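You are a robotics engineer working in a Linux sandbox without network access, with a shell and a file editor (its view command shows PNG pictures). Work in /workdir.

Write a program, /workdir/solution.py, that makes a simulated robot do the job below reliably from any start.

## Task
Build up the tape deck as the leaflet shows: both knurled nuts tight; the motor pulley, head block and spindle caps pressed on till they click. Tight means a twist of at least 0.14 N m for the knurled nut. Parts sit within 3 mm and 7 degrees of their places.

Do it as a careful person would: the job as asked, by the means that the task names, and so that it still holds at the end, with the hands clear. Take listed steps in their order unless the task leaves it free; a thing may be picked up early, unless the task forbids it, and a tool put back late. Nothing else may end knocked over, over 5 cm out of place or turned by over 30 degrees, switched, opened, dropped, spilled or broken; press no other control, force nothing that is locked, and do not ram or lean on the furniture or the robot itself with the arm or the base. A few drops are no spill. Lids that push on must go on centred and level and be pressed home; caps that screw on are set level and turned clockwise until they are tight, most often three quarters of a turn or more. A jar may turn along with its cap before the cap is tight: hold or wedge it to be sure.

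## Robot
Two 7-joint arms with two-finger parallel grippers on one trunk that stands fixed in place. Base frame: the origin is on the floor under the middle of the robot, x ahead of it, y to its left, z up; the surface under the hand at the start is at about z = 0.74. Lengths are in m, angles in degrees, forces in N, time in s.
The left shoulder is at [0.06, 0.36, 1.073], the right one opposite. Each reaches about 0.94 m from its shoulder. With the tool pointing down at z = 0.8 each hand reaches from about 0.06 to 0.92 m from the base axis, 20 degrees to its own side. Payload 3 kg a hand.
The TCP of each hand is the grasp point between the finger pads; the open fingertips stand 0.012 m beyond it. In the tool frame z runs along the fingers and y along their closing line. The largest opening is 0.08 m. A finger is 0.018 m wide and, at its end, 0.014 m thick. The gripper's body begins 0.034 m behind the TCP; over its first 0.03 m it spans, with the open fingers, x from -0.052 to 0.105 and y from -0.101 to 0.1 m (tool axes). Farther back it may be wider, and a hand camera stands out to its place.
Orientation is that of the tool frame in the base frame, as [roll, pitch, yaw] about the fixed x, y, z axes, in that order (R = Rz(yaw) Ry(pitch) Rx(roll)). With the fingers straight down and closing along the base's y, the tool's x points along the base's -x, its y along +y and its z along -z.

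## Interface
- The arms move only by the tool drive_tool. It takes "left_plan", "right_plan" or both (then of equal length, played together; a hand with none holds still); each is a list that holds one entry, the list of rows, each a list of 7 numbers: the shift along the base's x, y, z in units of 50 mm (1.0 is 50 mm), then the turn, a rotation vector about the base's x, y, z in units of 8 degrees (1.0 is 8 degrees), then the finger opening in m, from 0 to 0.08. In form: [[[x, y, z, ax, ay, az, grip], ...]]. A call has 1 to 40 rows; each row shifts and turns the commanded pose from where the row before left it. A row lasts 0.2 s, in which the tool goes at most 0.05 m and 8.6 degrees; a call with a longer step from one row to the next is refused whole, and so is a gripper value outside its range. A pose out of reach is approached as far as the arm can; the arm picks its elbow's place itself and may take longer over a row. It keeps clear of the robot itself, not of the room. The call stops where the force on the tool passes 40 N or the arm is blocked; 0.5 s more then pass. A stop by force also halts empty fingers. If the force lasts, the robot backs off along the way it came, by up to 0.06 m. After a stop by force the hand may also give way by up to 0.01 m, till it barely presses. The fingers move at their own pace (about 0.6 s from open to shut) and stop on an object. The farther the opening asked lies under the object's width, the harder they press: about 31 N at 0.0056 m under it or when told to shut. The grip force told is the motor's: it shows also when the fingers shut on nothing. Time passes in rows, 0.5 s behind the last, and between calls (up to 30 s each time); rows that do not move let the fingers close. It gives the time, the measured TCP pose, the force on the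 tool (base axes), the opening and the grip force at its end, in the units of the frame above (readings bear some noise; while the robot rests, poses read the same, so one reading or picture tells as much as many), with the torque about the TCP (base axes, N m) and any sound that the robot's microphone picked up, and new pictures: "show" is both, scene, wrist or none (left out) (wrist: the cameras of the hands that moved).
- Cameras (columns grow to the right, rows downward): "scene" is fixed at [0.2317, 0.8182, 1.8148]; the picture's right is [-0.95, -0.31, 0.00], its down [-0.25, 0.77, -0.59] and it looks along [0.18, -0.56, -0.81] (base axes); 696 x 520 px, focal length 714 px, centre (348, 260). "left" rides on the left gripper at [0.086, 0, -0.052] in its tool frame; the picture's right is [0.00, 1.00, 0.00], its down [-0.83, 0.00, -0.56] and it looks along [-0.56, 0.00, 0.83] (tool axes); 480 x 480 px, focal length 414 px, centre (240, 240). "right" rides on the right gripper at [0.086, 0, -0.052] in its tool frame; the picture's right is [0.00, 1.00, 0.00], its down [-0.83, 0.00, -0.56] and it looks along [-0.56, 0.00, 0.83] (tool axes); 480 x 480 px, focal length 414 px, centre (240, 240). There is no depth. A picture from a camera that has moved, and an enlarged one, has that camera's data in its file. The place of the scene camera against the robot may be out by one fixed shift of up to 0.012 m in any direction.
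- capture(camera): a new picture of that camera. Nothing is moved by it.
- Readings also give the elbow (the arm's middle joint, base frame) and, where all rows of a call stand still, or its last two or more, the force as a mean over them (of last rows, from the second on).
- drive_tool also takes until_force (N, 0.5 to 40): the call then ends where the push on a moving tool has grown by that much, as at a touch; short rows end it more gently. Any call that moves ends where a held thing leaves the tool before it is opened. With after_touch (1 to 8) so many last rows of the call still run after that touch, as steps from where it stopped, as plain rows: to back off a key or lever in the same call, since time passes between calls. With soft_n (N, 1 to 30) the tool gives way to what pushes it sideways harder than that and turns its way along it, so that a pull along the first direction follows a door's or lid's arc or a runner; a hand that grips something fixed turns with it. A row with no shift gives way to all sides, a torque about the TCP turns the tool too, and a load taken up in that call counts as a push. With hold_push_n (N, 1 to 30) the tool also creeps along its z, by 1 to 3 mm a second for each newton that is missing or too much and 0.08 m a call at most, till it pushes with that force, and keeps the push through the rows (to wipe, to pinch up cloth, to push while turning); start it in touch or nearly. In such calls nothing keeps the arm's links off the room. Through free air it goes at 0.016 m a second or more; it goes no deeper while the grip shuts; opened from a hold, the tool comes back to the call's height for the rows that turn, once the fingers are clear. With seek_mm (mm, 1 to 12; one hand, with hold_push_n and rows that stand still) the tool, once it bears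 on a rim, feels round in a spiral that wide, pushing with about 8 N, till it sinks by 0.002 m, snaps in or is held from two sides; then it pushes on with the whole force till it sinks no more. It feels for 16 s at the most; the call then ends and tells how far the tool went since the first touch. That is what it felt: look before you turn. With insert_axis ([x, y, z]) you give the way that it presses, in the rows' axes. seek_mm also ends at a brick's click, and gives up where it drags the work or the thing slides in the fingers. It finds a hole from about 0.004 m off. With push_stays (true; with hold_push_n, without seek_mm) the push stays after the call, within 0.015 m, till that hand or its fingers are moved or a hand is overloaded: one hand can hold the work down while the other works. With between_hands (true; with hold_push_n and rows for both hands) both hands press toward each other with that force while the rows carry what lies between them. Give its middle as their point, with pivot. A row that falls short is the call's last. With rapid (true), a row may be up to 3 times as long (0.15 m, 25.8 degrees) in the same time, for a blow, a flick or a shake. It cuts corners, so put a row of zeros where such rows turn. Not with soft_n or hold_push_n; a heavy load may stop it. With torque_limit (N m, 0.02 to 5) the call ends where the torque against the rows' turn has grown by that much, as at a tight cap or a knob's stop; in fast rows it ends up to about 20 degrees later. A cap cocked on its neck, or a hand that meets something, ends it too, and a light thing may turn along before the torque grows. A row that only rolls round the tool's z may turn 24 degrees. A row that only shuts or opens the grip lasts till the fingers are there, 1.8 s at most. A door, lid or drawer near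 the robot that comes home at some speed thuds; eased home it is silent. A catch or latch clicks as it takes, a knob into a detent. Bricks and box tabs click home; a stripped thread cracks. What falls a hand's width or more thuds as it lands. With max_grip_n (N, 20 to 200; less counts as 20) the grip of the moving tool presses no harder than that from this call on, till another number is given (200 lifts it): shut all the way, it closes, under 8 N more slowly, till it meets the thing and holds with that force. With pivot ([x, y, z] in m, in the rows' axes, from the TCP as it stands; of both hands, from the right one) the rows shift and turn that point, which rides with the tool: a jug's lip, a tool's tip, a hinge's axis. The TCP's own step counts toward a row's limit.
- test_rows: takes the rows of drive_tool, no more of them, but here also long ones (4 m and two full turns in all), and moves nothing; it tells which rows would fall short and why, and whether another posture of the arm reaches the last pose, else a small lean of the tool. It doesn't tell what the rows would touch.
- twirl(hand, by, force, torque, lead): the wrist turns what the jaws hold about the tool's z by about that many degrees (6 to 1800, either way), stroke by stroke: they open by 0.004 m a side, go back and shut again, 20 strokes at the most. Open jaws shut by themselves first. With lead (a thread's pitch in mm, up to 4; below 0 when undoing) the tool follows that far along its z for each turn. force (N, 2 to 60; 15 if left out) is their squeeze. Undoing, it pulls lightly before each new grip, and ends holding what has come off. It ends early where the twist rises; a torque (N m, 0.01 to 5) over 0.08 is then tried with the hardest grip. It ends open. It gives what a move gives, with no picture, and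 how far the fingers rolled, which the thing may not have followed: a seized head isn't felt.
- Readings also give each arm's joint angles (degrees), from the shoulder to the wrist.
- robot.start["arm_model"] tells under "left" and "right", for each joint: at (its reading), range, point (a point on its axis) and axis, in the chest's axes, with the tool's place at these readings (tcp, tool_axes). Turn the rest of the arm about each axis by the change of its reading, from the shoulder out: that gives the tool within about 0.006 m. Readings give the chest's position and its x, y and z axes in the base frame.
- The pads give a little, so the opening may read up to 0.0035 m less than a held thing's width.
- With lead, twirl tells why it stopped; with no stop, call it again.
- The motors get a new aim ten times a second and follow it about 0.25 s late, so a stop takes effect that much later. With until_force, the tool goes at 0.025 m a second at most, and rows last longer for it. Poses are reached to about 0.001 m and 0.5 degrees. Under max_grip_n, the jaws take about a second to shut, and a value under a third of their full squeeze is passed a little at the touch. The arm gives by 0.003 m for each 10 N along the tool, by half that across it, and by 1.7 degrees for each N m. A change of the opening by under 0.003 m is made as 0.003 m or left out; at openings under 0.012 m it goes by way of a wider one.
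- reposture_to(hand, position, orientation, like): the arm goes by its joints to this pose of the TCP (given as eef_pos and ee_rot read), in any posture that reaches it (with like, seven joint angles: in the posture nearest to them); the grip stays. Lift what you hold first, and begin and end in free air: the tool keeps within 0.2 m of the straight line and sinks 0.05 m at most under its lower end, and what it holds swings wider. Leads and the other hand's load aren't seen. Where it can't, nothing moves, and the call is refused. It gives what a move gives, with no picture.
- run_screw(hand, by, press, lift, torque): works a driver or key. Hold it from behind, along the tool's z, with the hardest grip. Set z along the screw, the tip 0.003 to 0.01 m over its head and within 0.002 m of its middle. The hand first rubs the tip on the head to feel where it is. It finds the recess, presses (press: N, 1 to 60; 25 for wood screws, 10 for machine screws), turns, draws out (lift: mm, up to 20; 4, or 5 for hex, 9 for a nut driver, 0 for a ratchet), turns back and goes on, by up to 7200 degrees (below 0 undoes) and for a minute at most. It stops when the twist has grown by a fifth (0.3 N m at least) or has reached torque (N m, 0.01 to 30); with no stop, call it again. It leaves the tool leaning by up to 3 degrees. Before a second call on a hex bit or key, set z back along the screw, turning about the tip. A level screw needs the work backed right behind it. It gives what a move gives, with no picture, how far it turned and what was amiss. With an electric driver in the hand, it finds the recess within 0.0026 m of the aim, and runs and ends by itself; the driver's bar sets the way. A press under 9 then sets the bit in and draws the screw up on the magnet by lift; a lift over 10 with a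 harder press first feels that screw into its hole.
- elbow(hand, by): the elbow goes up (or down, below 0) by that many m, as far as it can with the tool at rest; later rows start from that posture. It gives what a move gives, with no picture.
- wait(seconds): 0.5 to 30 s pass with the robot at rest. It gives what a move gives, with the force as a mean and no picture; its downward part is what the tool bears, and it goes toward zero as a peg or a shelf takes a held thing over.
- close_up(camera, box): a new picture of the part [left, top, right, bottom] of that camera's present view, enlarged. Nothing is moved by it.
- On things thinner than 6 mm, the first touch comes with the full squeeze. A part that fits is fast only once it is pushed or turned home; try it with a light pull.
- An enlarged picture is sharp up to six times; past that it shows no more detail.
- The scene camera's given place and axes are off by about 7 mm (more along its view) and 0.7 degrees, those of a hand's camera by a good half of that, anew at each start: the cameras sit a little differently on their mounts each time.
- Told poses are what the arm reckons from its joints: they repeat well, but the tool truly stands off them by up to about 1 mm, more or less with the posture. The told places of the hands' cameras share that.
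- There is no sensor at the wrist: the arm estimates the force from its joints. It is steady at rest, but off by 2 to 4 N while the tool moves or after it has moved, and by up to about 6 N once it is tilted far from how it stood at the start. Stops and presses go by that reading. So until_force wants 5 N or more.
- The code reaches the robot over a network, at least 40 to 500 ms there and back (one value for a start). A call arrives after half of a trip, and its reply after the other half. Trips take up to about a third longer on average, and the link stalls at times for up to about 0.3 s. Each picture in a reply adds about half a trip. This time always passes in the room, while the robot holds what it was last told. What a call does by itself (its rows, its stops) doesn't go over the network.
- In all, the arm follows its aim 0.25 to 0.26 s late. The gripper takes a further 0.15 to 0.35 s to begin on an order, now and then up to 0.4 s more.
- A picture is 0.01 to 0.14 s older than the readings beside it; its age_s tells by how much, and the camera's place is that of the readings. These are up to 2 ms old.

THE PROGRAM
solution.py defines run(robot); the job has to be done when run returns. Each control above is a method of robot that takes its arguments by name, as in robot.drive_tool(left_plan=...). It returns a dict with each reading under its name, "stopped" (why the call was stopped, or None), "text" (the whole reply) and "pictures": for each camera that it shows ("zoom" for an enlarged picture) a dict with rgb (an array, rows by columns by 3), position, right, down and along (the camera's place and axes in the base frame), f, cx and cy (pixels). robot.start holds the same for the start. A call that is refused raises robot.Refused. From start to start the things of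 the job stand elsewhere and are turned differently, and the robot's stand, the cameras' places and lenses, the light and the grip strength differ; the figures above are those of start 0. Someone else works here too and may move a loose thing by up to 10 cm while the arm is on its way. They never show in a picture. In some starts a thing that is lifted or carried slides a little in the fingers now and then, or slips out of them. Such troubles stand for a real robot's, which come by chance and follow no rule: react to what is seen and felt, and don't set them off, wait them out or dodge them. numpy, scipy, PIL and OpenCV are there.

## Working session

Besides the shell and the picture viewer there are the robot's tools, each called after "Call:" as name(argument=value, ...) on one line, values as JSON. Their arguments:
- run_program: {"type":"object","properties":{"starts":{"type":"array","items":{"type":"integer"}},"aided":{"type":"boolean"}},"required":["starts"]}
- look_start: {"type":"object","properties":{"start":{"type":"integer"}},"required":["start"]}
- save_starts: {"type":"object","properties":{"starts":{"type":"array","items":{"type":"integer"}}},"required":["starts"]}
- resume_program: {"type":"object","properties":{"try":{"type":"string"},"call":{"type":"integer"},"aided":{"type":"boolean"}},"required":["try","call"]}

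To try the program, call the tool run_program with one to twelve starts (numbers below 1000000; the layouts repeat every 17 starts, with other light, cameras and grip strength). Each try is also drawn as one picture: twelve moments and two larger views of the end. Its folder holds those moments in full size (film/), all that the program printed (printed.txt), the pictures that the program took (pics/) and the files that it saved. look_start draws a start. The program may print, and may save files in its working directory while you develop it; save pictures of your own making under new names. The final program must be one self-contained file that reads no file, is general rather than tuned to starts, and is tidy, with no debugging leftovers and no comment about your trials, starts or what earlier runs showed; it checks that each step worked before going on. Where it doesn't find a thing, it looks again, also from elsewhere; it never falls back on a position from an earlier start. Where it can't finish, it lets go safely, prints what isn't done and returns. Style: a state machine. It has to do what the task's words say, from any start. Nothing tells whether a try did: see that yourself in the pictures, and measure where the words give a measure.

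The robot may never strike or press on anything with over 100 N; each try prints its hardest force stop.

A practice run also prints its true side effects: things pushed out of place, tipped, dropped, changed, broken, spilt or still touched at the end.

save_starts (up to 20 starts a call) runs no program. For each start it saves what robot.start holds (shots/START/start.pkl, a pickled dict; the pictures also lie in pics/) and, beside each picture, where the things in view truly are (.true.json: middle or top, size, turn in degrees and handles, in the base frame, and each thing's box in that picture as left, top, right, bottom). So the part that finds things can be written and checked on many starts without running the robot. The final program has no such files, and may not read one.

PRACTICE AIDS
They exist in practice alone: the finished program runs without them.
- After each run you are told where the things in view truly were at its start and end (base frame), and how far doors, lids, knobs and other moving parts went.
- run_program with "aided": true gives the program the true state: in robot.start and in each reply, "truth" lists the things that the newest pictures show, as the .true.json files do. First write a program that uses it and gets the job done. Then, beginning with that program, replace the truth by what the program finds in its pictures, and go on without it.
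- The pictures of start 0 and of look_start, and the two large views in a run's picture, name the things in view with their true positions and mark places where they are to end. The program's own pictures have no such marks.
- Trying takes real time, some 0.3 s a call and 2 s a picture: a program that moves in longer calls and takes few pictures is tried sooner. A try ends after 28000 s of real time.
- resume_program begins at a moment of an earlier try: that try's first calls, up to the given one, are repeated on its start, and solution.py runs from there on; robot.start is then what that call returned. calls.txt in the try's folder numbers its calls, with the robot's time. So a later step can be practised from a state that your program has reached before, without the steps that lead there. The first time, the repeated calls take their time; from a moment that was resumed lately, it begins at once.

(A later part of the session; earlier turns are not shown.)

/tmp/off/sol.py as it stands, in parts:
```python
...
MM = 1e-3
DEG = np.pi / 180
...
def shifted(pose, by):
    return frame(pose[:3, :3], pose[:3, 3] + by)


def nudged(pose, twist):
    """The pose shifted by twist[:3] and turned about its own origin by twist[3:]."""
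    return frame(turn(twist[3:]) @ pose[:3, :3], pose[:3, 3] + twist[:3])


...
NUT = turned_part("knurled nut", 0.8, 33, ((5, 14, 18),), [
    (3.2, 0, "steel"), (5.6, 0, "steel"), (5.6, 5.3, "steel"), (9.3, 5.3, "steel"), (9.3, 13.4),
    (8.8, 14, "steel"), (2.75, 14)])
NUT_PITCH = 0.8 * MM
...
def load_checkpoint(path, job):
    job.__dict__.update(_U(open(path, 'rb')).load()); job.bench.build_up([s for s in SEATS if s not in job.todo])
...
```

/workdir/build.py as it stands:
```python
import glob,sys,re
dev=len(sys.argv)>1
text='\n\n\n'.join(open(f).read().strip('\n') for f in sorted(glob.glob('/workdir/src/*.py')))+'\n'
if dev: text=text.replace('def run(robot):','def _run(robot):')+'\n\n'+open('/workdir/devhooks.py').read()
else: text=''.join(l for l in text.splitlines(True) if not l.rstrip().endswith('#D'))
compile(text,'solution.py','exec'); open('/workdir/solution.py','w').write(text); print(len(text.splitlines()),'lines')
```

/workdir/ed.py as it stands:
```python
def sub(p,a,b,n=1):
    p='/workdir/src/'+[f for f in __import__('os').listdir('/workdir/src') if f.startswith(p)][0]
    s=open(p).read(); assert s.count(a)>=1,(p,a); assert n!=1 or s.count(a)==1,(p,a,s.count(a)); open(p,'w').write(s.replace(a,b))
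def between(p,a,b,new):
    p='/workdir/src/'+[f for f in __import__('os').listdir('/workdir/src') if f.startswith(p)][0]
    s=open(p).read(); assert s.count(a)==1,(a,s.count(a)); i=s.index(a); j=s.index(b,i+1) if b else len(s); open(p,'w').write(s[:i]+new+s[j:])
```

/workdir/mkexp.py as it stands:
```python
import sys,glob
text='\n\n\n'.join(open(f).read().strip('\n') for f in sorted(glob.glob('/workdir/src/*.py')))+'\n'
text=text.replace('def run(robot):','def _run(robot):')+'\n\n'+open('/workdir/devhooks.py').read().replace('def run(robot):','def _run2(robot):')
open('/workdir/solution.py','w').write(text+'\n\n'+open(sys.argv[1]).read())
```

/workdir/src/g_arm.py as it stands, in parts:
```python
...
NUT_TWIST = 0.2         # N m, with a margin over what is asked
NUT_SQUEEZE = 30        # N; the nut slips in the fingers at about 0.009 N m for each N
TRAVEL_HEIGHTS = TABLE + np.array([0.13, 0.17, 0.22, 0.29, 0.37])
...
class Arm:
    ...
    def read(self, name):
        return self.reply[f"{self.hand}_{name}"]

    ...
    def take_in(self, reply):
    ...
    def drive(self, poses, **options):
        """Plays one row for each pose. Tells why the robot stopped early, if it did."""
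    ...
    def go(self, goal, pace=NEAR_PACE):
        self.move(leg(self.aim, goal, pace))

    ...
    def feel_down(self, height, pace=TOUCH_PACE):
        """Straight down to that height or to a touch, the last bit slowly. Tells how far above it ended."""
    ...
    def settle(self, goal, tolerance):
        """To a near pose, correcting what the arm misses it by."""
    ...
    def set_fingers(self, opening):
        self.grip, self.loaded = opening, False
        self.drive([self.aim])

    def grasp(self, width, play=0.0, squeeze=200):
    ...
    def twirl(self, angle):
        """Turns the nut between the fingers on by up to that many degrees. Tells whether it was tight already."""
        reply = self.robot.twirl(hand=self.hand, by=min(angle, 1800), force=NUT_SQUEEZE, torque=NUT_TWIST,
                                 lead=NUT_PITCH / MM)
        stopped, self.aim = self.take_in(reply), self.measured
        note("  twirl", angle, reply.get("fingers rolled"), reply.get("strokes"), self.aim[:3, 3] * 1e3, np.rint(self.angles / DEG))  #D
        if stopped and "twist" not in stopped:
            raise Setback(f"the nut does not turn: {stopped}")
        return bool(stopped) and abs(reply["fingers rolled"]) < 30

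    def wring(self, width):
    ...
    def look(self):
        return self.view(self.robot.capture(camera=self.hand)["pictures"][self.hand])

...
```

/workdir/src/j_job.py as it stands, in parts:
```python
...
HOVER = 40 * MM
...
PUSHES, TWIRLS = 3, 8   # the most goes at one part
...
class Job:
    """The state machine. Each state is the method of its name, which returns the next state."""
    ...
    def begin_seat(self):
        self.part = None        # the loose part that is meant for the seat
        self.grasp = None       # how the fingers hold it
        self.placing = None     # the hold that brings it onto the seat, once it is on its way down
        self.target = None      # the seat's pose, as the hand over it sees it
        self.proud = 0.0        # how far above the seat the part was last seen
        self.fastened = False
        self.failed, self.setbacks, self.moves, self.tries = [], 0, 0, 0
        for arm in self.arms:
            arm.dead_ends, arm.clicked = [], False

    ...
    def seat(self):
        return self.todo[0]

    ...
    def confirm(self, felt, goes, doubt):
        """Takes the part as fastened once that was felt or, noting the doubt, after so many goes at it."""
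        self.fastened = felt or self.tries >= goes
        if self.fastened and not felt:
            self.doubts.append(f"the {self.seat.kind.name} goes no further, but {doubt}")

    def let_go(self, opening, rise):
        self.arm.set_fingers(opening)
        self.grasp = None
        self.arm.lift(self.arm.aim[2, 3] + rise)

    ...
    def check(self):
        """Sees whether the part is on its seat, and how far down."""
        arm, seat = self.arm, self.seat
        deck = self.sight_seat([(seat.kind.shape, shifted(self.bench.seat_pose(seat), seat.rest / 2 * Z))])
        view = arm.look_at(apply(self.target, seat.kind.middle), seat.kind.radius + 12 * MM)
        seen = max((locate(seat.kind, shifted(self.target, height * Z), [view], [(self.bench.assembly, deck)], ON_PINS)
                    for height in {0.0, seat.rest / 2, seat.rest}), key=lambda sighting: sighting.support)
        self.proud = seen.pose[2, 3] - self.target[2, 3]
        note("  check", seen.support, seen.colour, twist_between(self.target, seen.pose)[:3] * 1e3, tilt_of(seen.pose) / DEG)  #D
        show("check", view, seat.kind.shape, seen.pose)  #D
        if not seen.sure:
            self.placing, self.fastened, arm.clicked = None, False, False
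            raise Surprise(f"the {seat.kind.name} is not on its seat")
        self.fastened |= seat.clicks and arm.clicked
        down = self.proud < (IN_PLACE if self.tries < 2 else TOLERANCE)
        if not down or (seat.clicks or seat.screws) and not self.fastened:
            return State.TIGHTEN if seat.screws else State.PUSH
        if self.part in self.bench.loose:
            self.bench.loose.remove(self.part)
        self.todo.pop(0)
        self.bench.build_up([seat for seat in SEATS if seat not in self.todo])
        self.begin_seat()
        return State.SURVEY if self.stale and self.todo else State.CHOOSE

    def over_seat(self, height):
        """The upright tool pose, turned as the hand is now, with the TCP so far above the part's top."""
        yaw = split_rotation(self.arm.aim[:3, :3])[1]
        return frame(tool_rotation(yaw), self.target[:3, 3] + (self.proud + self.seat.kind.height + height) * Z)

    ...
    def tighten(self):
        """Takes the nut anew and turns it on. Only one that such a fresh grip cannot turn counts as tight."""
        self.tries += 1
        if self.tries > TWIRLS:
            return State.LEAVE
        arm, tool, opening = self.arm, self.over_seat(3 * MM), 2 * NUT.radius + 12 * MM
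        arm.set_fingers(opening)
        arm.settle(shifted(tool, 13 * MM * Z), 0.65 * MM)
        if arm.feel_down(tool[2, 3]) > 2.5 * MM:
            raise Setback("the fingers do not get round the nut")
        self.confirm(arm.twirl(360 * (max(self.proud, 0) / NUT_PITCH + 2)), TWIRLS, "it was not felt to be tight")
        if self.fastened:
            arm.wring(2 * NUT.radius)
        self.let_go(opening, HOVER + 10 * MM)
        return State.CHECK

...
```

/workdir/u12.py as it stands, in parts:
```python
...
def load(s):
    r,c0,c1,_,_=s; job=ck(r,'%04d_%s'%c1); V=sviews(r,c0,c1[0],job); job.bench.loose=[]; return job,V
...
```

```bash
cd /workdir; for r in runs/034_*; do echo $r; grep -h -E "twirl|wrung|^TIGHTEN|reply|TROUBLE" $r/log.txt | grep -v "snap" | cut -c1-170; done
```

```text
runs/034_start120
  reply right stopped in row 12 (right hand): the force on the tool changed by as much as was asked; the commanded pose now lies on the row's line, as far along as  None 
  reply left stopped in row 7 (left hand): the force on the tool changed by as much as was asked; the commanded pose now lies on the row's line, as far along as th None [
  reply left stopped in row 2 (left hand): it sank and bears again, or is held from two sides; the commanded pose is now the measured one None [456.663 131.841 803.372] 0
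  reply left stopped in row 21 (left hand): the force on the tool changed by as much as was asked; the commanded pose now lies on the row's line, as far along as t None [
  reply right stopped in row 6 (right hand): the force on the tool changed by as much as was asked; the commanded pose now lies on the row's line, as far along as t None 
  reply right stopped in row 2 (right hand): it sank and bears again, or is held from two sides; the commanded pose is now the measured one None [569.081 176.545 825.779]
  reply right stopped in row 4 (right hand): the force on the tool changed by as much as was asked; the commanded pose now lies on the row's line, as far along as t None 
TIGHTEN t=436 knurled nut right [44 47  2 76 -2 56  2]
  twirl 3117 1010 7 [569.161 175.224 819.244] [ 53.  53. -10.  75.  11.  53. 106.]
TIGHTEN t=513 knurled nut right [ 53  48 -10  76  10  57 106]
  twirl 2362 900 6 [568.923 176.588 818.681] [ 53.  53.  -9.  76.   9.  52. 107.]
TIGHTEN t=584 knurled nut right [ 53  48  -9  76   8  56 107]
  reply right the twist at the wrist rose to the torque asked for None [568.625 177.348 819.895] 0.0288
  twirl 1423 260 4 [568.625 177.348 819.895] [ 37.  54.  13.  75. -13.  53.  -6.]
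TIGHTEN t=630 knurled nut right [ 36  48  13  76 -12  56  -6]
  reply right the twist at the wrist rose to the torque asked for None [568.916 176.358 821.959] 0.0288
  twirl 1048 60 4 [568.916 176.358 821.959] [44. 52.  3. 76. -2. 52. 48.]
TIGHTEN t=663 knurled nut right [44 47  3 77 -2 55 47]
  reply right the twist at the wrist rose to the torque asked for None [568.269 176.626 821.992] 0.0288
  twirl 1160 1 2 [568.269 176.626 821.992] [45. 52.  2. 76. -2. 52. 50.]
  wrung 26.6 (0.06 -0.12 0.09)
  reply right stopped in row 14 (right hand): the force on the tool changed by as much as was asked; the commanded pose now lies on the row's line, as far along as  None 
  reply right stopped in row 5 (right hand): the force on the tool changed by as much as was asked; the commanded pose now lies on the row's line, as far along as t None 
  reply right stopped in row 2 (right hand): it sank and bears again, or is held from two sides; the commanded pose is now the measured one None [396.884 188.098 825.216]
  reply right stopped in row 5 (right hand): the force on the tool changed by as much as was asked; the commanded pose now lies on the row's line, as far along as t None 
TIGHTEN t=865 knurled nut right [ 41  32  17 105 -12  44  10]
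  twirl 3220 1030 7 [397.742 187.925 819.897] [ 79.  39. -22. 104.  22.  41. 119.]
TIGHTEN t=938 knurled nut right [ 86  36 -31 104  25  47 116]
  twirl 2258 900 6 [396.411 189.613 817.633] [ 79.  40. -22. 104.  23.  41. 118.]
TIGHTEN t=1012 knurled nut right [ 89  37 -34 104  29  47 115]
  reply right the twist at the wrist rose to the torque asked for None [396.153 188.842 819.362] 0.0288
  twirl 1347 235 4 [396.153 188.842 819.362] [ 50.  37.   9. 106.  -9.  38. -24.]
TIGHTEN t=1056 knurled nut right [ 49  31   9 106  -7  42 -24]
  reply right the twist at the wrist rose to the torque asked for None [396.964 189.875 822.375] 0.0288
  twirl 922.9 1 2 [396.964 189.875 822.375] [ 50.  37.  10. 105.  -9.  39. -23.]
  wrung 27 (-0.06 -0.05 0.12)
  reply right stopped in row 5 (right hand): the force on the tool changed by as much as was asked; the commanded pose now lies on the row's line, as far along as t None 
  reply right stopped in row 2 (right hand): it sank and bears again, or is held from two sides; the commanded pose is now the measured one None [590.507 127.79  822.782]
  reply right stopped in row 6 (right hand): the force on the tool changed by as much as was asked; the commanded pose now lies on the row's line, as far along as t None 
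  reply right stopped in row 2 (right hand): it sank and bears again, or is held from two sides; the commanded pose is now the measured one None [366.655 144.763 820.312]
  reply right stopped in row 6 (right hand): the force on the tool changed by as much as was asked; the commanded pose now lies on the row's line, as far along as t None 
  reply right stopped in row 2 (right hand): it sank and bears again, or is held from two sides; the commanded pose is now the measured one None [391.787  88.146 824.254]
  reply right stopped in row 12 (right hand): the force on the tool changed by as much as was asked; the commanded pose now lies on the row's line, as far along as  None 
runs/034_start121
  reply right stopped in row 13 (right hand): the force on the tool changed by as much as was asked; the commanded pose now lies on the row's line, as far along as  None 
  reply left stopped in row 6 (left hand): the force on the tool changed by as much as was asked; the commanded pose now lies on the row's line, as far along as th None [
  reply left stopped in row 2 (left hand): it sank and bears again, or is held from two sides; the commanded pose is now the measured one None [554.074 151.662 803.645] 0
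  reply right stopped in row 15 (right hand): the force on the tool changed by as much as was asked; the commanded pose now lies on the row's line, as far along as  None 
  reply right stopped in row 7 (right hand): the force on the tool changed by as much as was asked; the commanded pose now lies on the row's line, as far along as t None 
  reply right stopped in row 2 (right hand): it sank and bears again, or is held from two sides; the commanded pose is now the measured one None [615.811  47.524 824.932]
  reply right stopped in row 4 (right hand): the force on the tool changed by as much as was asked; the commanded pose now lies on the row's line, as far along as t None 
TIGHTEN t=518 knurled nut right [29 37  8 94 -6 48  6]
  twirl 2911 1020 7 [615.876  47.744 822.499] [ 48.  44. -14.  93.  13.  45. 116.]
TIGHTEN t=590 knurled nut right [ 51  39 -18  93  15  49 115]
  twirl 2281 900 6 [615.725  47.843 820.262] [ 48.  44. -14.  93.  14.  45. 116.]
TIGHTEN t=660 knurled nut right [ 51  39 -18  93  15  49 115]
  reply right the twist at the wrist rose to the torque asked for None [615.931  47.813 822.371] 0.029
  twirl 1404 260 4 [615.931  47.813 822.371] [ 24.  44.  14.  93. -13.  44. -21.]
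TIGHTEN t=703 knurled nut right [ 23  38  14  94 -11  48 -21]
  reply right the twist at the wrist rose to the torque asked for None [615.764  47.843 821.047] 0.029
  twirl 926.8 183 5 [615.764  47.843 821.047] [ 25.  44.  13.  93. -13.  45. -19.]
TIGHTEN t=746 knurled nut right [ 23  39  14  93 -12  49 -19]
  reply right the twist at the wrist rose to the torque asked for None [615.518  46.899 821.206] 0.029
  twirl 878.9 214 6 [615.518  46.899 821.206] [30. 43.  8. 94. -8. 43. 12.]
TIGHTEN t=792 knurled nut right [29 37  8 94 -6 47 11]
  reply right the twist at the wrist rose to the torque asked for None [615.379  47.408 820.566] 0.029
  twirl 754.4 0 2 [615.379  47.408 820.566] [30. 43.  8. 93. -8. 44. 12.]
  wrung 27.7 (-0.06 0.17 -0.06)
  reply left stopped in row 15 (left hand): the force on the tool changed by as much as was asked; the commanded pose now lies on the row's line, as far along as t None [
  reply left stopped in row 6 (left hand): the force on the tool changed by as much as was asked; the commanded pose now lies on the row's line, as far along as th None [
  reply left stopped in row 2 (left hand): it sank and bears again, or is held from two sides; the commanded pose is now the measured one None [602.047 218.953 824.591] 0
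  reply left stopped in row 4 (left hand): the force on the tool changed by as much as was asked; the commanded pose now lies on the row's line, as far along as th None [
TIGHTEN t=961 knurled nut left [  4  19   9 125  -6  35   3]
  twirl 3362 1130 7 [603.113 218.782 823.67 ] [ -33.   38.   47.  122.  -46.   40. -201.]
TIGHTEN t=1036 knurled nut left [ -38   32   53  122  -39   43 -204]
  twirl 1861 890 6 [603.126 218.779 822.52 ] [ -32.   37.   46.  122.  -44.   39. -194.]
TIGHTEN t=1104 knurled nut left [ -37   31   52  122  -37   42 -197]
  reply left the twist at the wrist rose to the torque asked for None [604.069 218.386 822.448] 0.029
  twirl 1026 135 3 [604.069 218.386 822.448] [ -20.   31.   34.  123.  -31.   34. -128.]
TIGHTEN t=1138 knurled nut left [ -24   25   38  124  -25   38 -131]
  reply left the twist at the wrist rose to the torque asked for None [604.055 218.636 821.785] 0.029
  twirl 895.8 61 4 [604.055 218.636 821.785] [  2.  27.  12. 124. -10.  30. -24.]
TIGHTEN t=1180 knurled nut left [  0  20  13 124  -7  36 -26]
  reply left the twist at the wrist rose to the torque asked for None [602.631 218.643 821.436] 0.029
  twirl 1340 2 2 [602.631 218.643 821.436] [  2.  26.  12. 124. -11.  30. -25.]
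  wrung 28.2 (0.02 0.06 0.2)
  reply left stopped in row 6 (left hand): the force on the tool changed by as much as was asked; the commanded pose now lies on the row's line, as far along as th None [
  reply left stopped in row 2 (left hand): it sank and bears again, or is held from two sides; the commanded pose is now the measured one None [614.457 155.53  820.124] 0
  reply right stopped in row 7 (right hand): the force on the tool changed by as much as was asked; the commanded pose now lies on the row's line, as far along as t None 
  reply right stopped in row 2 (right hand): it sank and bears again, or is held from two sides; the commanded pose is now the measured one None [556.384 240.876 820.947]
  reply right stopped in row 26 (right hand): the force on the tool changed by as much as was asked; the commanded pose now lies on the row's line, as far along as  None 
  reply right stopped in row 19 (right hand): the force on the tool changed by as much as was asked; the commanded pose now lies on the row's line, as far along as  None 
  reply right stopped in row 2 (right hand): it sank and bears again, or is held from two sides; the commanded pose is now the measured one None [503.77  208.912 823.696]
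  reply right stopped in row 9 (right hand): the force on the tool changed by as much as was asked; the commanded pose now lies on the row's line, as far along as t None 
runs/034_start125
  reply right stopped in row 15 (right hand): the force on the tool changed by as much as was asked; the commanded pose now lies on the row's line, as far along as  None 
  reply left stopped in row 21 (left hand): the force on the tool changed by as much as was asked; the commanded pose now lies on the row's line, as far along as t None [
  reply right stopped in row 5 (right hand): the force on the tool changed by as much as was asked; the commanded pose now lies on the row's line, as far along as t None 
  reply right stopped in row 2 (right hand): it sank and bears again, or is held from two sides; the commanded pose is now the measured one None [514.179  17.814 803.31 ]
  reply left stopped in row 7 (left hand): the force on the tool changed by as much as was asked; the commanded pose now lies on the row's line, as far along as th None [
TIGHTEN t=404 knurled nut left [ 23   7   5 143  -1  29   3]
  twirl 3084 1130 7 [472.472 132.737 825.905] [ -27.   26.   50.  140.  -44.   30. -197.]
TIGHTEN t=478 knurled nut left [ -42   22   67  141  -38   36 -201]
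  twirl 2155 900 6 [472.385 132.137 823.   ] [ -32.   30.   55.  139.  -49.   33. -195.]
TIGHTEN t=548 knurled nut left [ -45   26   70  140  -42   38 -199]
  reply left the twist at the wrist rose to the torque asked for None [473.926 132.122 822.865] 0.029
  twirl 1270 244 6 [473.926 132.122 822.865] [-16.  22.  40. 141. -33.  26.  48.]
TIGHTEN t=605 knurled nut left [-23  12  50 142 -19  30  38]
  twirl 919.4 618 8 [471.506 133.003 825.48 ] [ -8.  19.  34. 142. -25.  25. -45.]
TIGHTEN t=677 knurled nut left [-13  10  41 142 -13  30 -53]
  reply left the twist at the wrist rose to the torque asked for None [472.167 133.849 822.516] 0.029
  twirl 1039 176 7 [472.167 133.849 822.516] [ -7.  19.  32. 142. -26.  24. -51.]
TIGHTEN t=729 knurled nut left [-12  10  40 142 -14  30 -59]
  reply left the twist at the wrist rose to the torque asked for None [471.257 132.886 822.267] 0.029
  twirl 1086 345 7 [471.257 132.886 822.267] [ -7.  19.  32. 142. -26.  24. -54.]
TIGHTEN t=786 knurled nut left [-12  10  39 142 -13  30 -63]
  twirl 885.5 580 8 [470.706 133.755 825.314] [ -20.   22.   44.  141.  -34.   28. -105.]
TIGHTEN t=860 knurled nut left [ -28   13   55  142  -20   32 -114]
  twirl 813.7 340 9 [471.856 133.99  823.8  ] [ -19.   22.   43.  141.  -37.   27. -108.]
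  wrung 24.9 (-0.05 0.13 0.01)
  reply right stopped in row 5 (right hand): the force on the tool changed by as much as was asked; the commanded pose now lies on the row's line, as far along as t None 
  reply right stopped in row 2 (right hand): it sank and bears again, or is held from two sides; the commanded pose is now the measured one None [450.782 -40.014 824.795]
  reply right stopped in row 4 (right hand): the force on the tool changed by as much as was asked; the commanded pose now lies on the row's line, as far along as t None 
TIGHTEN t=993 knurled nut right [ 45  11  -6 136   2  30  -1]
  twirl 3133 1040 7 [451.832 -39.306 824.408] [ 80.  25. -37. 134.  32.  29. 119.]
TIGHTEN t=1068 knurled nut right [ 96  22 -55 134  32  36 118]
  twirl 2181 900 6 [452.85  -38.3   822.508] [ 80.  25. -37. 134.  33.  30. 118.]
TIGHTEN t=1139 knurled nut right [ 96  22 -54 134  33  37 118]
  reply right the twist at the wrist rose to the torque asked for None [452.229 -38.23  820.687] 0.029
  twirl 1311 235 4 [452.229 -38.23  820.687] [ 43.  20.  -3. 136.   3.  24. -42.]
TIGHTEN t=1182 knurled nut right [ 43  12  -3 136   1  31 -41]
  twirl 1084 541 8 [450.482 -40.282 823.519] [116.  68. -76. 129.  80.  66. 120.]
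TIGHTEN t=1252 knurled nut right [120  86 -89 129  87  87 118]
  reply right the twist at the wrist rose to the torque asked for None [452.866 -37.567 821.301] 0.029
  twirl 1056 2 2 [452.866 -37.567 821.301] [115.  64. -74. 129.  78.  63. -52.]
  wrung 25.9 (0.01 0.23 0.08)
  reply left stopped in row 6 (left hand): the force on the tool changed by as much as was asked; the commanded pose now lies on the row's line, as far along as th None [
  reply left stopped in row 2 (left hand): it sank and bears again, or is held from two sides; the commanded pose is now the measured one None [475.214  78.001 825.45 ] 0
  reply right stopped in row 5 (right hand): the force on the tool changed by as much as was asked; the commanded pose now lies on the row's line, as far along as t None 
  reply right stopped in row 2 (right hand): it sank and bears again, or is held from two sides; the commanded pose is now the measured one None [517.292 153.281 824.016]
  reply right stopped in row 17 (right hand): the force on the tool changed by as much as was asked; the commanded pose now lies on the row's line, as far along as  None 
  reply right stopped in row 6 (right hand): the force on the tool changed by as much as was asked; the commanded pose now lies on the row's line, as far along as t None 
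  reply right stopped in row 2 (right hand): it sank and bears again, or is held from two sides; the commanded pose is now the measured one None [568.919 119.124 822.892]
  reply left stopped in row 5 (left hand): the force on the tool changed by as much as was asked; the commanded pose now lies on the row's line, as far along as th None [
  reply left stopped in row 2 (left hand): it sank and bears again, or is held from two sides; the commanded pose is now the measured one None [550.804 -47.367 822.714] 0
  reply right stopped in row 12 (right hand): the force on the tool changed by as much as was asked; the commanded pose now lies on the row's line, as far along as  None 
  reply right stopped in row 12 (right hand): the force on the tool changed by as much as was asked; the commanded pose now lies on the row's line, as far along as  None 
runs/034_start128
  reply right stopped in row 15 (right hand): the force on the tool changed by as much as was asked; the commanded pose now lies on the row's line, as far along as  None 
  reply left stopped in row 6 (left hand): the held thing left the tool; the commanded pose is now the measured one None [547.509 -60.363 816.724] 0
TROUBLE the part has slipped out of the fingers
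  reply left stopped in row 13 (left hand): the force on the tool changed by as much as was asked; the commanded pose now lies on the row's line, as far along as t None [
  reply right stopped in row 7 (right hand): the force on the tool changed by as much as was asked; the commanded pose now lies on the row's line, as far along as t None 
  reply right stopped in row 2 (right hand): it sank and bears again, or is held from two sides; the commanded pose is now the measured one None [614.328 156.489 802.791]
  reply left stopped in row 21 (left hand): the force on the tool changed by as much as was asked; the commanded pose now lies on the row's line, as far along as t None [
  reply left stopped in row 7 (left hand): the force on the tool changed by as much as was asked; the commanded pose now lies on the row's line, as far along as th None [
TIGHTEN t=502 knurled nut left [  0  12  10 135  -4  31   4]
  twirl 3202 1130 7 [561.324 265.165 824.731] [ -40.   30.   48.  132.  -43.   35. -200.]
TIGHTEN t=574 knurled nut left [ -51   27   60  133  -39   40 -202]
  twirl 2122 900 6 [561.057 264.601 823.582] [ -42.   32.   49.  132.  -45.   34. -199.]
TIGHTEN t=642 knurled nut left [ -52   27   60  133  -39   39 -202]
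  reply left the twist at the wrist rose to the torque asked for None [561.36  264.048 820.79 ] 0.029
  twirl 1016 135 3 [561.36  264.048 820.79 ] [ -28.   25.   36.  134.  -31.   29. -120.]
TIGHTEN t=674 knurled nut left [ -33   17   42  135  -22   33 -126]
  twirl 885.5 510 8 [561.804 265.857 824.906] [-21.  23.  29. 134. -24.  28. -97.]
TIGHTEN t=746 knurled nut left [ -25   15   34  135  -16   33 -102]
  reply left the twist at the wrist rose to the torque asked for None [560.87  265.712 820.775] 0.0288
  twirl 860.3 2 2 [560.87  265.712 820.775] [ -22.   24.   30.  134.  -25.   27. -100.]
  wrung 25.4 (0.21 0.08 -0.09)
  reply left stopped in row 5 (left hand): the force on the tool changed by as much as was asked; the commanded pose now lies on the row's line, as far along as th None [
  reply left stopped in row 2 (left hand): it sank and bears again, or is held from two sides; the commanded pose is now the measured one None [561.463  93.383 824.364] 0
  reply left stopped in row 3 (left hand): the force on the tool changed by as much as was asked; the commanded pose now lies on the row's line, as far along as th None [
TIGHTEN t=818 knurled nut left [  9  20  18 124 -10  36   6]
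  twirl 2935 1130 7 [561.249  92.733 824.796] [ -24.   42.   52.  120.  -50.   42. -200.]
TIGHTEN t=891 knurled nut left [ -28   36   58  121  -43   46 -203]
  twirl 2270 890 6 [561.324  91.843 823.078] [ -22.   40.   49.  120.  -48.   41. -191.]
TIGHTEN t=959 knurled nut left [ -26   34   55  121  -41   44 -195]
  reply left the twist at the wrist rose to the torque asked for None [561.606  92.334 822.144] 0.0288
  twirl 1335 135 3 [561.606  92.334 822.144] [ -10.   34.   37.  121.  -34.   36. -125.]
TIGHTEN t=991 knurled nut left [ -14   27   42  122  -28   40 -128]
  twirl 1147 500 8 [560.25   92.667 822.25 ] [ -4.  31.  31. 122. -29.  34. -95.]
TIGHTEN t=1063 knurled nut left [ -7  24  35 123 -23  38 -99]
  reply left the twist at the wrist rose to the torque asked for None [560.446  93.309 821.566] 0.0288
  twirl 1130 86 4 [560.446  93.309 821.566] [ -20.   39.   48.  121.  -46.   40. -183.]
TIGHTEN t=1096 knurled nut left [ -25   33   53  122  -40   43 -186]
  reply left the twist at the wrist rose to the torque asked for None [560.264  92.664 821.424] 0.0288
  twirl 1239 149 6 [560.264  92.664 821.424] [ 17.  27.  10. 124.  -9.  30.   3.]
TIGHTEN t=1157 knurled nut left [ 15  20  12 124  -7  35   1]
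  reply left the twist at the wrist rose to the torque asked for None [559.511  93.504 821.492] 0.0288
  twirl 952.6 2 2 [559.511  93.504 821.492] [ 17.  27.  11. 124. -10.  30.   1.]
  wrung 24.8 (0.29 0.15 0.1)
  reply left stopped in row 16 (left hand): the force on the tool changed by as much as was asked; the commanded pose now lies on the row's line, as far along as t None [
  reply right stopped in row 18 (right hand): the force on the tool changed by as much as was asked; the commanded pose now lies on the row's line, as far along as  None 
  reply left stopped in row 18 (left hand): the force on the tool changed by as much as was asked; the commanded pose now lies on the row's line, as far along as t None [
  reply left stopped in row 2 (left hand): it sank and bears again, or is held from two sides; the commanded pose is now the measured one None [658.873 263.356 827.921] 0
  reply right stopped in row 21 (right hand): the force on the tool changed by as much as was asked; the commanded pose now lies on the row's line, as far along as  None 
  reply right stopped in row 2 (right hand): it sank and bears again, or is held from two sides; the commanded pose is now the measured one None [658.539  95.164 822.969]
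```

```bash
cd /workdir && ls runs/034_start121/ck | grep -E "TIGHTEN" ; ls runs/034_start125/ck | grep TIGHTEN; cat e_self.py | head -30; python - <<'EOF'
import json,glob
f=sorted(glob.glob('/workdir/shots/*/pics/*scene*.true.json'))[0]
d=json.load(open(f)); print(json.dumps(d)[:900])
EOF
```

```text
0341_TIGHTEN.pkl
0350_TIGHTEN.pkl
0361_TIGHTEN.pkl
0370_TIGHTEN.pkl
0379_TIGHTEN.pkl
0388_TIGHTEN.pkl
0482_TIGHTEN.pkl
0495_TIGHTEN.pkl
0504_TIGHTEN.pkl
0513_TIGHTEN.pkl
0526_TIGHTEN.pkl
0306_TIGHTEN.pkl
0315_TIGHTEN.pkl
0324_TIGHTEN.pkl
0333_TIGHTEN.pkl
0342_TIGHTEN.pkl
0351_TIGHTEN.pkl
0360_TIGHTEN.pkl
0373_TIGHTEN.pkl
0420_TIGHTEN.pkl
0433_TIGHTEN.pkl
0442_TIGHTEN.pkl
0453_TIGHTEN.pkl
0462_TIGHTEN.pkl
def run(robot):
    job = Job(robot)
    left, right = job.arms
    rng = np.random.default_rng(0); out = []
    for arm in job.arms:
        arm.move(leg(arm.aim, frame(DOWN, (0.38, arm.side * 0.58, TABLE + 0.4)), TRAVEL_PACE))
    for arm in job.arms:
        other = job.arms[arm is left]
        home = arm.aim
        arm.move(leg(arm.aim, frame(DOWN, (0.5, arm.side * 0.1, TABLE + 0.25)), TRAVEL_PACE))
        n = 0
        while n < 450:
            x, y = rng.uniform(0.22, 0.45) if n < 350 else rng.uniform(0.45, 0.8), rng.uniform(-0.55, 0.55)
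            yaw, lean = rng.uniform(-180, 180), rng.choice([0, rng.uniform(-35, 55), rng.uniform(-35, 55), 52.5])
            goal = frame(tool_rotation(yaw * DEG, lean * DEG), (x, y, 0.765))
            top = raised(goal, 0.9)
            if arm.joints.posture(goal) is None or arm.joints.posture(top) is None: continue
            for turns in (0, 1, -1):
                way = leg(arm.aim, top, TRAVEL_PACE, turns) + leg(top, goal, 25 * MM)
                trail = arm.joints.follow(way, arm.angles)
                if trail is not None: break
            else:
                out.append((arm.hand, goal, None, None, 0)); continue
            rows = way[::-1][::len(way) // 14 + 1][::-1]
            try: text = robot.test_rows(**arm.plan(rows))["text"]
            except robot.Refused as e: text = 'REFUSED ' + str(e)
            out.append((arm.hand, goal, trail[-1], text, len(rows))); n += 1
        arm.move(leg(arm.aim, home, TRAVEL_PACE))
    _pickle.dump((out, robot.start["arm_model"], robot.start["chest position"]), open('self.pkl', 'wb'))
{"time_s": 0.0, "things": [{"name": "tape deck", "centre": [0.485, 0.085, 0.785], "size": [0.256, 0.172, 0.09], "yaw": 157.0, "tilt": 0, "foot_top_z": [0.74, 0.83], "box": [262, 189, 428, 327]}, {"name": "brass flywheel", "centre": [0.335, -0.131, 0.773], "size": [0.055, 0.055, 0.046], "yaw": -35.0, "tilt": 0, "foot_top_z": [0.75, 0.796], "box": [437, 174, 466, 202]}, {"name": "idler wheel", "centre": [0.345, -0.248, 0.76], "size": [0.034, 0.034, 0.02], "yaw": 84.0, "tilt": 0, "foot_top_z": [0.75, 0.77], "box": [451, 141, 468, 156]}, {"name": "reel table", "centre": [0.44, -0.15, 0.763], "size": [0.049, 0.049, 0.026], "yaw": -164.0, "tilt": 0, "foot_top_z": [0.75, 0.776], "box": [390, 160, 415, 182]}, {"name": "guide roller", "centre":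 [0.625, -0.235, 0.759], "size": [0.015, 0.015, 0.018], "yaw": 6.0, "tilt": 0, "foot_top_z": [0.75, 0.768]}, {"name": "reel table", "centre": [0.582, -0.14
```

```bash
cd /workdir && cat > e_nut.py <<'EOF'
class _Spy(_Counter):
    last = None
    def __getattr__(s, name):
        def call(**k):
            r = getattr(s.r, name)(**k)
            if name == 'twirl': print('twirl', k, '->', r.get('fingers rolled'), r.get('strokes'), r['stopped'], r.get('heard'), '| t', r['time'])
            for t in (r.get('truth') or []):
                if t['name'] == 'knurled nut' and t['centre'][2] > 0.8 and np.hypot(*(np.array(t['centre'][:2]) - _SPOT[0])) < 0.02:
                    v = (t['centre'], t['yaw'], t['foot_top_z'])
                    if v != s.last: print('   nut', v)
                    s.last = v
            return r
        return call
_SPOT = [None]
def run(robot):
    _ROBOT.append(_Spy(robot))
    path = open('/workdir/resume.txt').read().strip(); job = Job.__new__(Job); load_checkpoint(path, job)
    _SPOT[0] = job.target[:2, 3]
    arm = job.arm
    for visit in range(4):
        job.tighten(); job.fastened = False; job.check(); print('visit', visit, 'proud %.2f' % (job.proud * 1e3))
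    def regrip():
        tool, opening = job.over_seat(3 * MM), 2 * NUT.radius + 12 * MM
        arm.set_fingers(opening); arm.settle(shifted(tool, 13 * MM * Z), 0.65 * MM); arm.feel_down(tool[2, 3])
    for squeeze in (30, 200):
        regrip()
        arm.go(nudged(arm.aim, np.r_[0, 0, 0, 25 * DEG * Z])); arm.grasp(2 * NUT.radius, squeeze=squeeze); arm.loaded = False
        print('wring', squeeze, arm.read('grasp_force'), arm.read('ft_torque'))
        for k in range(5):
            arm.drive([nudged(arm.aim, np.r_[0, 0, 0, -angle * DEG * Z]) for angle in (2, 4, 6, 8, 10, 10, 10)]); arm.look()
            print('   Tz', arm.read('ft_torque')[2])
        job.let_go(2 * NUT.radius + 12 * MM, HOVER); job.check()
    for force in (60, 60):
        regrip()
        arm.take_in(arm.robot.twirl(hand=arm.hand, by=360, force=force, torque=0.2, lead=0.8)); arm.aim = arm.measured
        job.let_go(2 * NUT.radius + 12 * MM, HOVER); job.check()
EOF
python mkexp.py e_nut.py && echo /workdir/runs/034_start125/ck/0324_TIGHTEN.pkl > resume.txt; sed -n 320,332p runs/034_start125/calls.txt
```

```text
320 545.2 s twirl
321 546.0 s drive_tool
322 547.8 s drive_tool
323 547.9 s capture
324 548.2 s close_up
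325 549.3 s drive_tool
326 550.7 s drive_tool
327 550.8 s capture
328 553.6 s drive_tool
329 602.0 s twirl
330 602.8 s drive_tool
331 604.6 s drive_tool
332 604.7 s capture
```

Call:
resume_program(try="034_start125", call=324, aided=true)

```text
start 125: the program ran to its end; ended at 848 s after 106 calls; force stops 0; side effects: none; picture: runs/035_start125/film.png
truly, at the start (base frame, m): tape deck middle [0.511, 0.041, 0.785], turned -97.0 degrees; brass flywheel middle [0.41, -0.148, 0.773], turned -179.0 degrees; idler wheel middle [0.474, -0.262, 0.76], turned 22.0 degrees; reel table middle [0.384, -0.299, 0.763], turned 111.0 degrees; guide roller middle [0.628, -0.197, 0.759], turned 35.0 degrees; reel table middle [0.564, -0.152, 0.763], turned -117.0 degrees; guide roller middle [0.473, -0.203, 0.759], turned -172.0 degrees; head plate middle [0.476, 0.327, 0.775], turned 0.0 degrees; pinch roller middle [0.564, 0.23, 0.759], turned -122.0 degrees; motor pulley middle [0.508, -0.314, 0.748], turned -91.0 degrees; spindle cap middle [0.626, -0.145, 0.758], turned 98.0 degrees; spindle cap middle [0.608, -0.294, 0.758], turned 12.0 degrees; head block middle [0.616, 0.262, 0.76], turned -64.0 degrees; knurled nut middle [0.486, 0.223, 0.757], turned 21.0 degrees; knurled nut middle [0.433, 0.222, 0.757], turned -155.0 degrees; putty tin middle [0.57, -0.475, 0.757], turned -100.0 degrees
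truly, at the end (base frame, m): tape deck middle [0.51, 0.041, 0.785], turned -96.0 degrees; brass flywheel middle [0.468, 0.024, 0.801], turned -145.0 degrees; idler wheel middle [0.514, 0.019, 0.79], turned 55.0 degrees; reel table middle [0.384, -0.299, 0.763], turned 111.0 degrees; guide roller middle [0.628, -0.197, 0.759], turned 35.0 degrees; reel table middle [0.564, -0.152, 0.763], turned -117.0 degrees; guide roller middle [0.473, -0.203, 0.759], turned -172.0 degrees; head plate middle [0.463, 0.047, 0.811], turned -96.0 degrees; pinch roller middle [0.564, 0.23, 0.759], turned -122.0 degrees; motor pulley middle [0.54, 0.016, 0.791], turned 10.0 degrees; spindle cap middle [0.626, -0.145, 0.758], turned 98.0 degrees; spindle cap middle [0.608, -0.294, 0.758], turned 12.0 degrees; head block middle [0.616, 0.262, 0.76], turned -64.0 degrees; knurled nut middle [0.472, 0.132, 0.81], turned 80.0 degrees; knurled nut middle [0.433, 0.222, 0.757], turned -155.0 degrees; deck parts board middle [0.476, 0.292, 0.751], turned -90.0 degrees
   nut ([0.473, 0.132, 0.81], -107.0, [0.803, 0.817])
twirl {'hand': 'left', 'by': 1270.050059921564, 'force': 30, 'torque': 0.2, 'lead': 0.8} -> 359.0 8 None None | t 616.5
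   nut ([0.473, 0.132, 0.81], 89.0, [0.803, 0.817])
visit 0 proud 0.79
twirl {'hand': 'left', 'by': 1076.5291443900387, 'force': 30, 'torque': 0.2, 'lead': 0.8} -> 2.0 2 the twist at the wrist rose to the torque asked for None | t 637.9
   nut ([0.473, 0.132, 0.81], 88.0, [0.803, 0.817])
visit 1 proud 0.77
twirl {'hand': 'left', 'by': 1064.8679608549944, 'force': 30, 'torque': 0.2, 'lead': 0.8} -> 2.0 2 the twist at the wrist rose to the torque asked for None | t 668.2
   nut ([0.473, 0.132, 0.81], 87.0, [0.803, 0.817])
visit 2 proud 1.04
twirl {'hand': 'left', 'by': 1185.9638957896339, 'force': 30, 'torque': 0.2, 'lead': 0.8} -> 350.0 9 None None | t 754.8
   nut ([0.472, 0.132, 0.81], 84.0, [0.803, 0.817])
visit 3 proud 0.43
wring 30 27.8 [-0.09, -0.14, 0.0]
   Tz 0.05
   Tz 0.0
   nut ([0.472, 0.132, 0.81], 83.0, [0.803, 0.817])
   Tz 0.22
   Tz 0.11
   Tz -0.07
wring 200 42.1 [-0.15, -0.04, 0.01]
   nut ([0.472, 0.132, 0.81], 82.0, [0.803, 0.817])
   Tz 0.19
   Tz 0.11
   Tz 0.04
   nut ([0.472, 0.132, 0.81], 81.0, [0.803, 0.817])
   Tz 0.09
   Tz 0.13
twirl {'hand': 'left', 'by': 360, 'force': 60, 'torque': 0.2, 'lead': 0.8} -> 2.0 2 the twist at the wrist rose to the torque asked for None | t 823.3
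twirl {'hand': 'left', 'by': 360, 'force': 60, 'torque': 0.2, 'lead': 0.8} -> 2.0 2 the twist at the wrist rose to the torque asked for None | t 844.4
   nut ([0.472, 0.132, 0.81], 80.0, [0.803, 0.817])
```

```bash
cd /workdir && cat > /tmp/e1.py <<'EOF'
import sys; sys.path.insert(0,'/workdir')
from ed import *
sub('g_', 'by up to that many degrees. Tells whether it was tight already."""', 'by up to that many degrees. Tells whether its twist rose."""')
sub('g_', '''        return bool(stopped) and abs(reply["fingers rolled"]) < 30
''', '''        return bool(stopped)
''')
sub('g_', 'NUT_SQUEEZE = 30 ', 'NUT_SQUEEZE = 35 ')
sub('j_', '''        self.fastened = False
        self.failed,''', '''        self.fastened = False
        self.twists = 0         # grips in which the nut's twist rose
        self.failed,''')
sub('j_', 'self.placing, self.fastened, arm.clicked = None, False, False', 'self.placing, self.fastened, self.twists, arm.clicked = None, False, 0, False')
sub('j_', '''        if not down or (seat.clicks''', '''        self.twists *= down
        if not down or (seat.clicks''')
sub('j_', 'Only one that such a fresh grip cannot turn counts as tight."""', 'It is tight once its twist has risen in two such grips."""')
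sub('j_', '''        self.confirm(arm.twirl(360 * (max(self.proud, 0) / NUT_PITCH + 2)), TWIRLS, "it was not felt to be tight")
''', '''        self.twists += arm.twirl(360 * (max(self.proud, 0) / NUT_PITCH + 1.5))
        self.confirm(self.twists > 1, TWIRLS, "it was not felt to be tight")
''')
EOF
python /tmp/e1.py && python build.py dev && grep -h "grasped" runs/02[3-9]_*/log.txt runs/03*/log.txt | awk '{print int($3/2)*2}' | sort -n | uniq -c; for r in runs/029_* runs/034_*; do echo -n "$r "; grep -h grasped $r/log.txt | awk '{if($3>m)m=$3} END{print m}'; done; sed -n '/def check/,/def review/p' src/j_job.py
```

```text
2499 lines
      1 18
     12 20
     44 22
     94 24
    143 26
    150 28
    162 30
     57 32
    123 34
    165 36
     54 38
    104 40
    114 42
     45 44
runs/029_start100 22.4
runs/029_start101 41.4
runs/029_start102 44.6
runs/029_start103 36.6
runs/029_start104 32.7
runs/029_start105 35.5
runs/029_start106 28.5
runs/029_start107 27.5
runs/029_start108 29.3
runs/029_start109 40.3
runs/034_start120 35.6
runs/034_start121 28.4
runs/034_start125 42.6
runs/034_start128 25.5
    def check(self):
        """Sees whether the part is on its seat, and how far down."""
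        arm, seat = self.arm, self.seat
        deck = self.sight_seat([(seat.kind.shape, shifted(self.bench.seat_pose(seat), seat.rest / 2 * Z))])
        view = arm.look_at(apply(self.target, seat.kind.middle), seat.kind.radius + 12 * MM)
        seen = max((locate(seat.kind, shifted(self.target, height * Z), [view], [(self.bench.assembly, deck)], ON_PINS)
                    for height in {0.0, seat.rest / 2, seat.rest}), key=lambda sighting: sighting.support)
        self.proud = seen.pose[2, 3] - self.target[2, 3]
        note("  check", seen.support, seen.colour, twist_between(self.target, seen.pose)[:3] * 1e3, tilt_of(seen.pose) / DEG)  #D
        show("check", view, seat.kind.shape, seen.pose)  #D
        if not seen.sure:
            self.placing, self.fastened, self.twists, arm.clicked = None, False, 0, False
            raise Surprise(f"the {seat.kind.name} is not on its seat")
        self.fastened |= seat.clicks and arm.clicked
        down = self.proud < (IN_PLACE if self.tries < 2 else TOLERANCE)
        self.twists *= down
        if not down or (seat.clicks or seat.screws) and not self.fastened:
            return State.TIGHTEN if seat.screws else State.PUSH
        if self.part in self.bench.loose:
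            self.bench.loose.remove(self.part)
        self.todo.pop(0)
        self.bench.build_up([seat for seat in SEATS if seat not in self.todo])
        self.begin_seat()
        return State.SURVEY if self.stale and self.todo else State.CHOOSE

    def over_seat(self, height):
        """The upright tool pose, turned as the hand is now, with the TCP so far above the part's top."""
        yaw = split_rotation(self.arm.aim[:3, :3])[1]
        return frame(tool_rotation(yaw), self.target[:3, 3] + (self.proud + self.seat.kind.height + height) * Z)

    def push(self):
        """Presses a part that is not yet home with the shut fingertips."""
        self.tries += 1
        if self.tries > PUSHES:
            return State.LEAVE
        arm, tool = self.arm, self.over_seat(12 * MM)
        arm.clicked = False
        arm.set_fingers(0.0)
        arm.settle(shifted(tool, 5 * MM * Z), MM)
        arm.feel_down(tool[2, 3], MM)
        arm.press()
        self.confirm(arm.clicked or self.fastened or not self.seat.clicks, PUSHES, "no click was heard")
        arm.lift(tool[2, 3] + HOVER)
        arm.set_fingers(self.placing.opening)
        return State.CHECK

    def tighten(self):
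        """Takes the nut anew and turns it on. It is tight once its twist has risen in two such grips."""
        self.tries += 1
        if self.tries > TWIRLS:
            return State.LEAVE
        arm, tool, opening = self.arm, self.over_seat(3 * MM), 2 * NUT.radius + 12 * MM
        arm.set_fingers(opening)
        arm.settle(shifted(tool, 13 * MM * Z), 0.65 * MM)
        if arm.feel_down(tool[2, 3]) > 2.5 * MM:
            raise Setback("the fingers do not get round the nut")
        self.twists += arm.twirl(360 * (max(self.proud, 0) / NUT_PITCH + 1.5))
        self.confirm(self.twists > 1, TWIRLS, "it was not felt to be tight")
        if self.fastened:
            arm.wring(2 * NUT.radius)
        self.let_go(opening, HOVER + 10 * MM)
        return State.CHECK

    def review(self):
```

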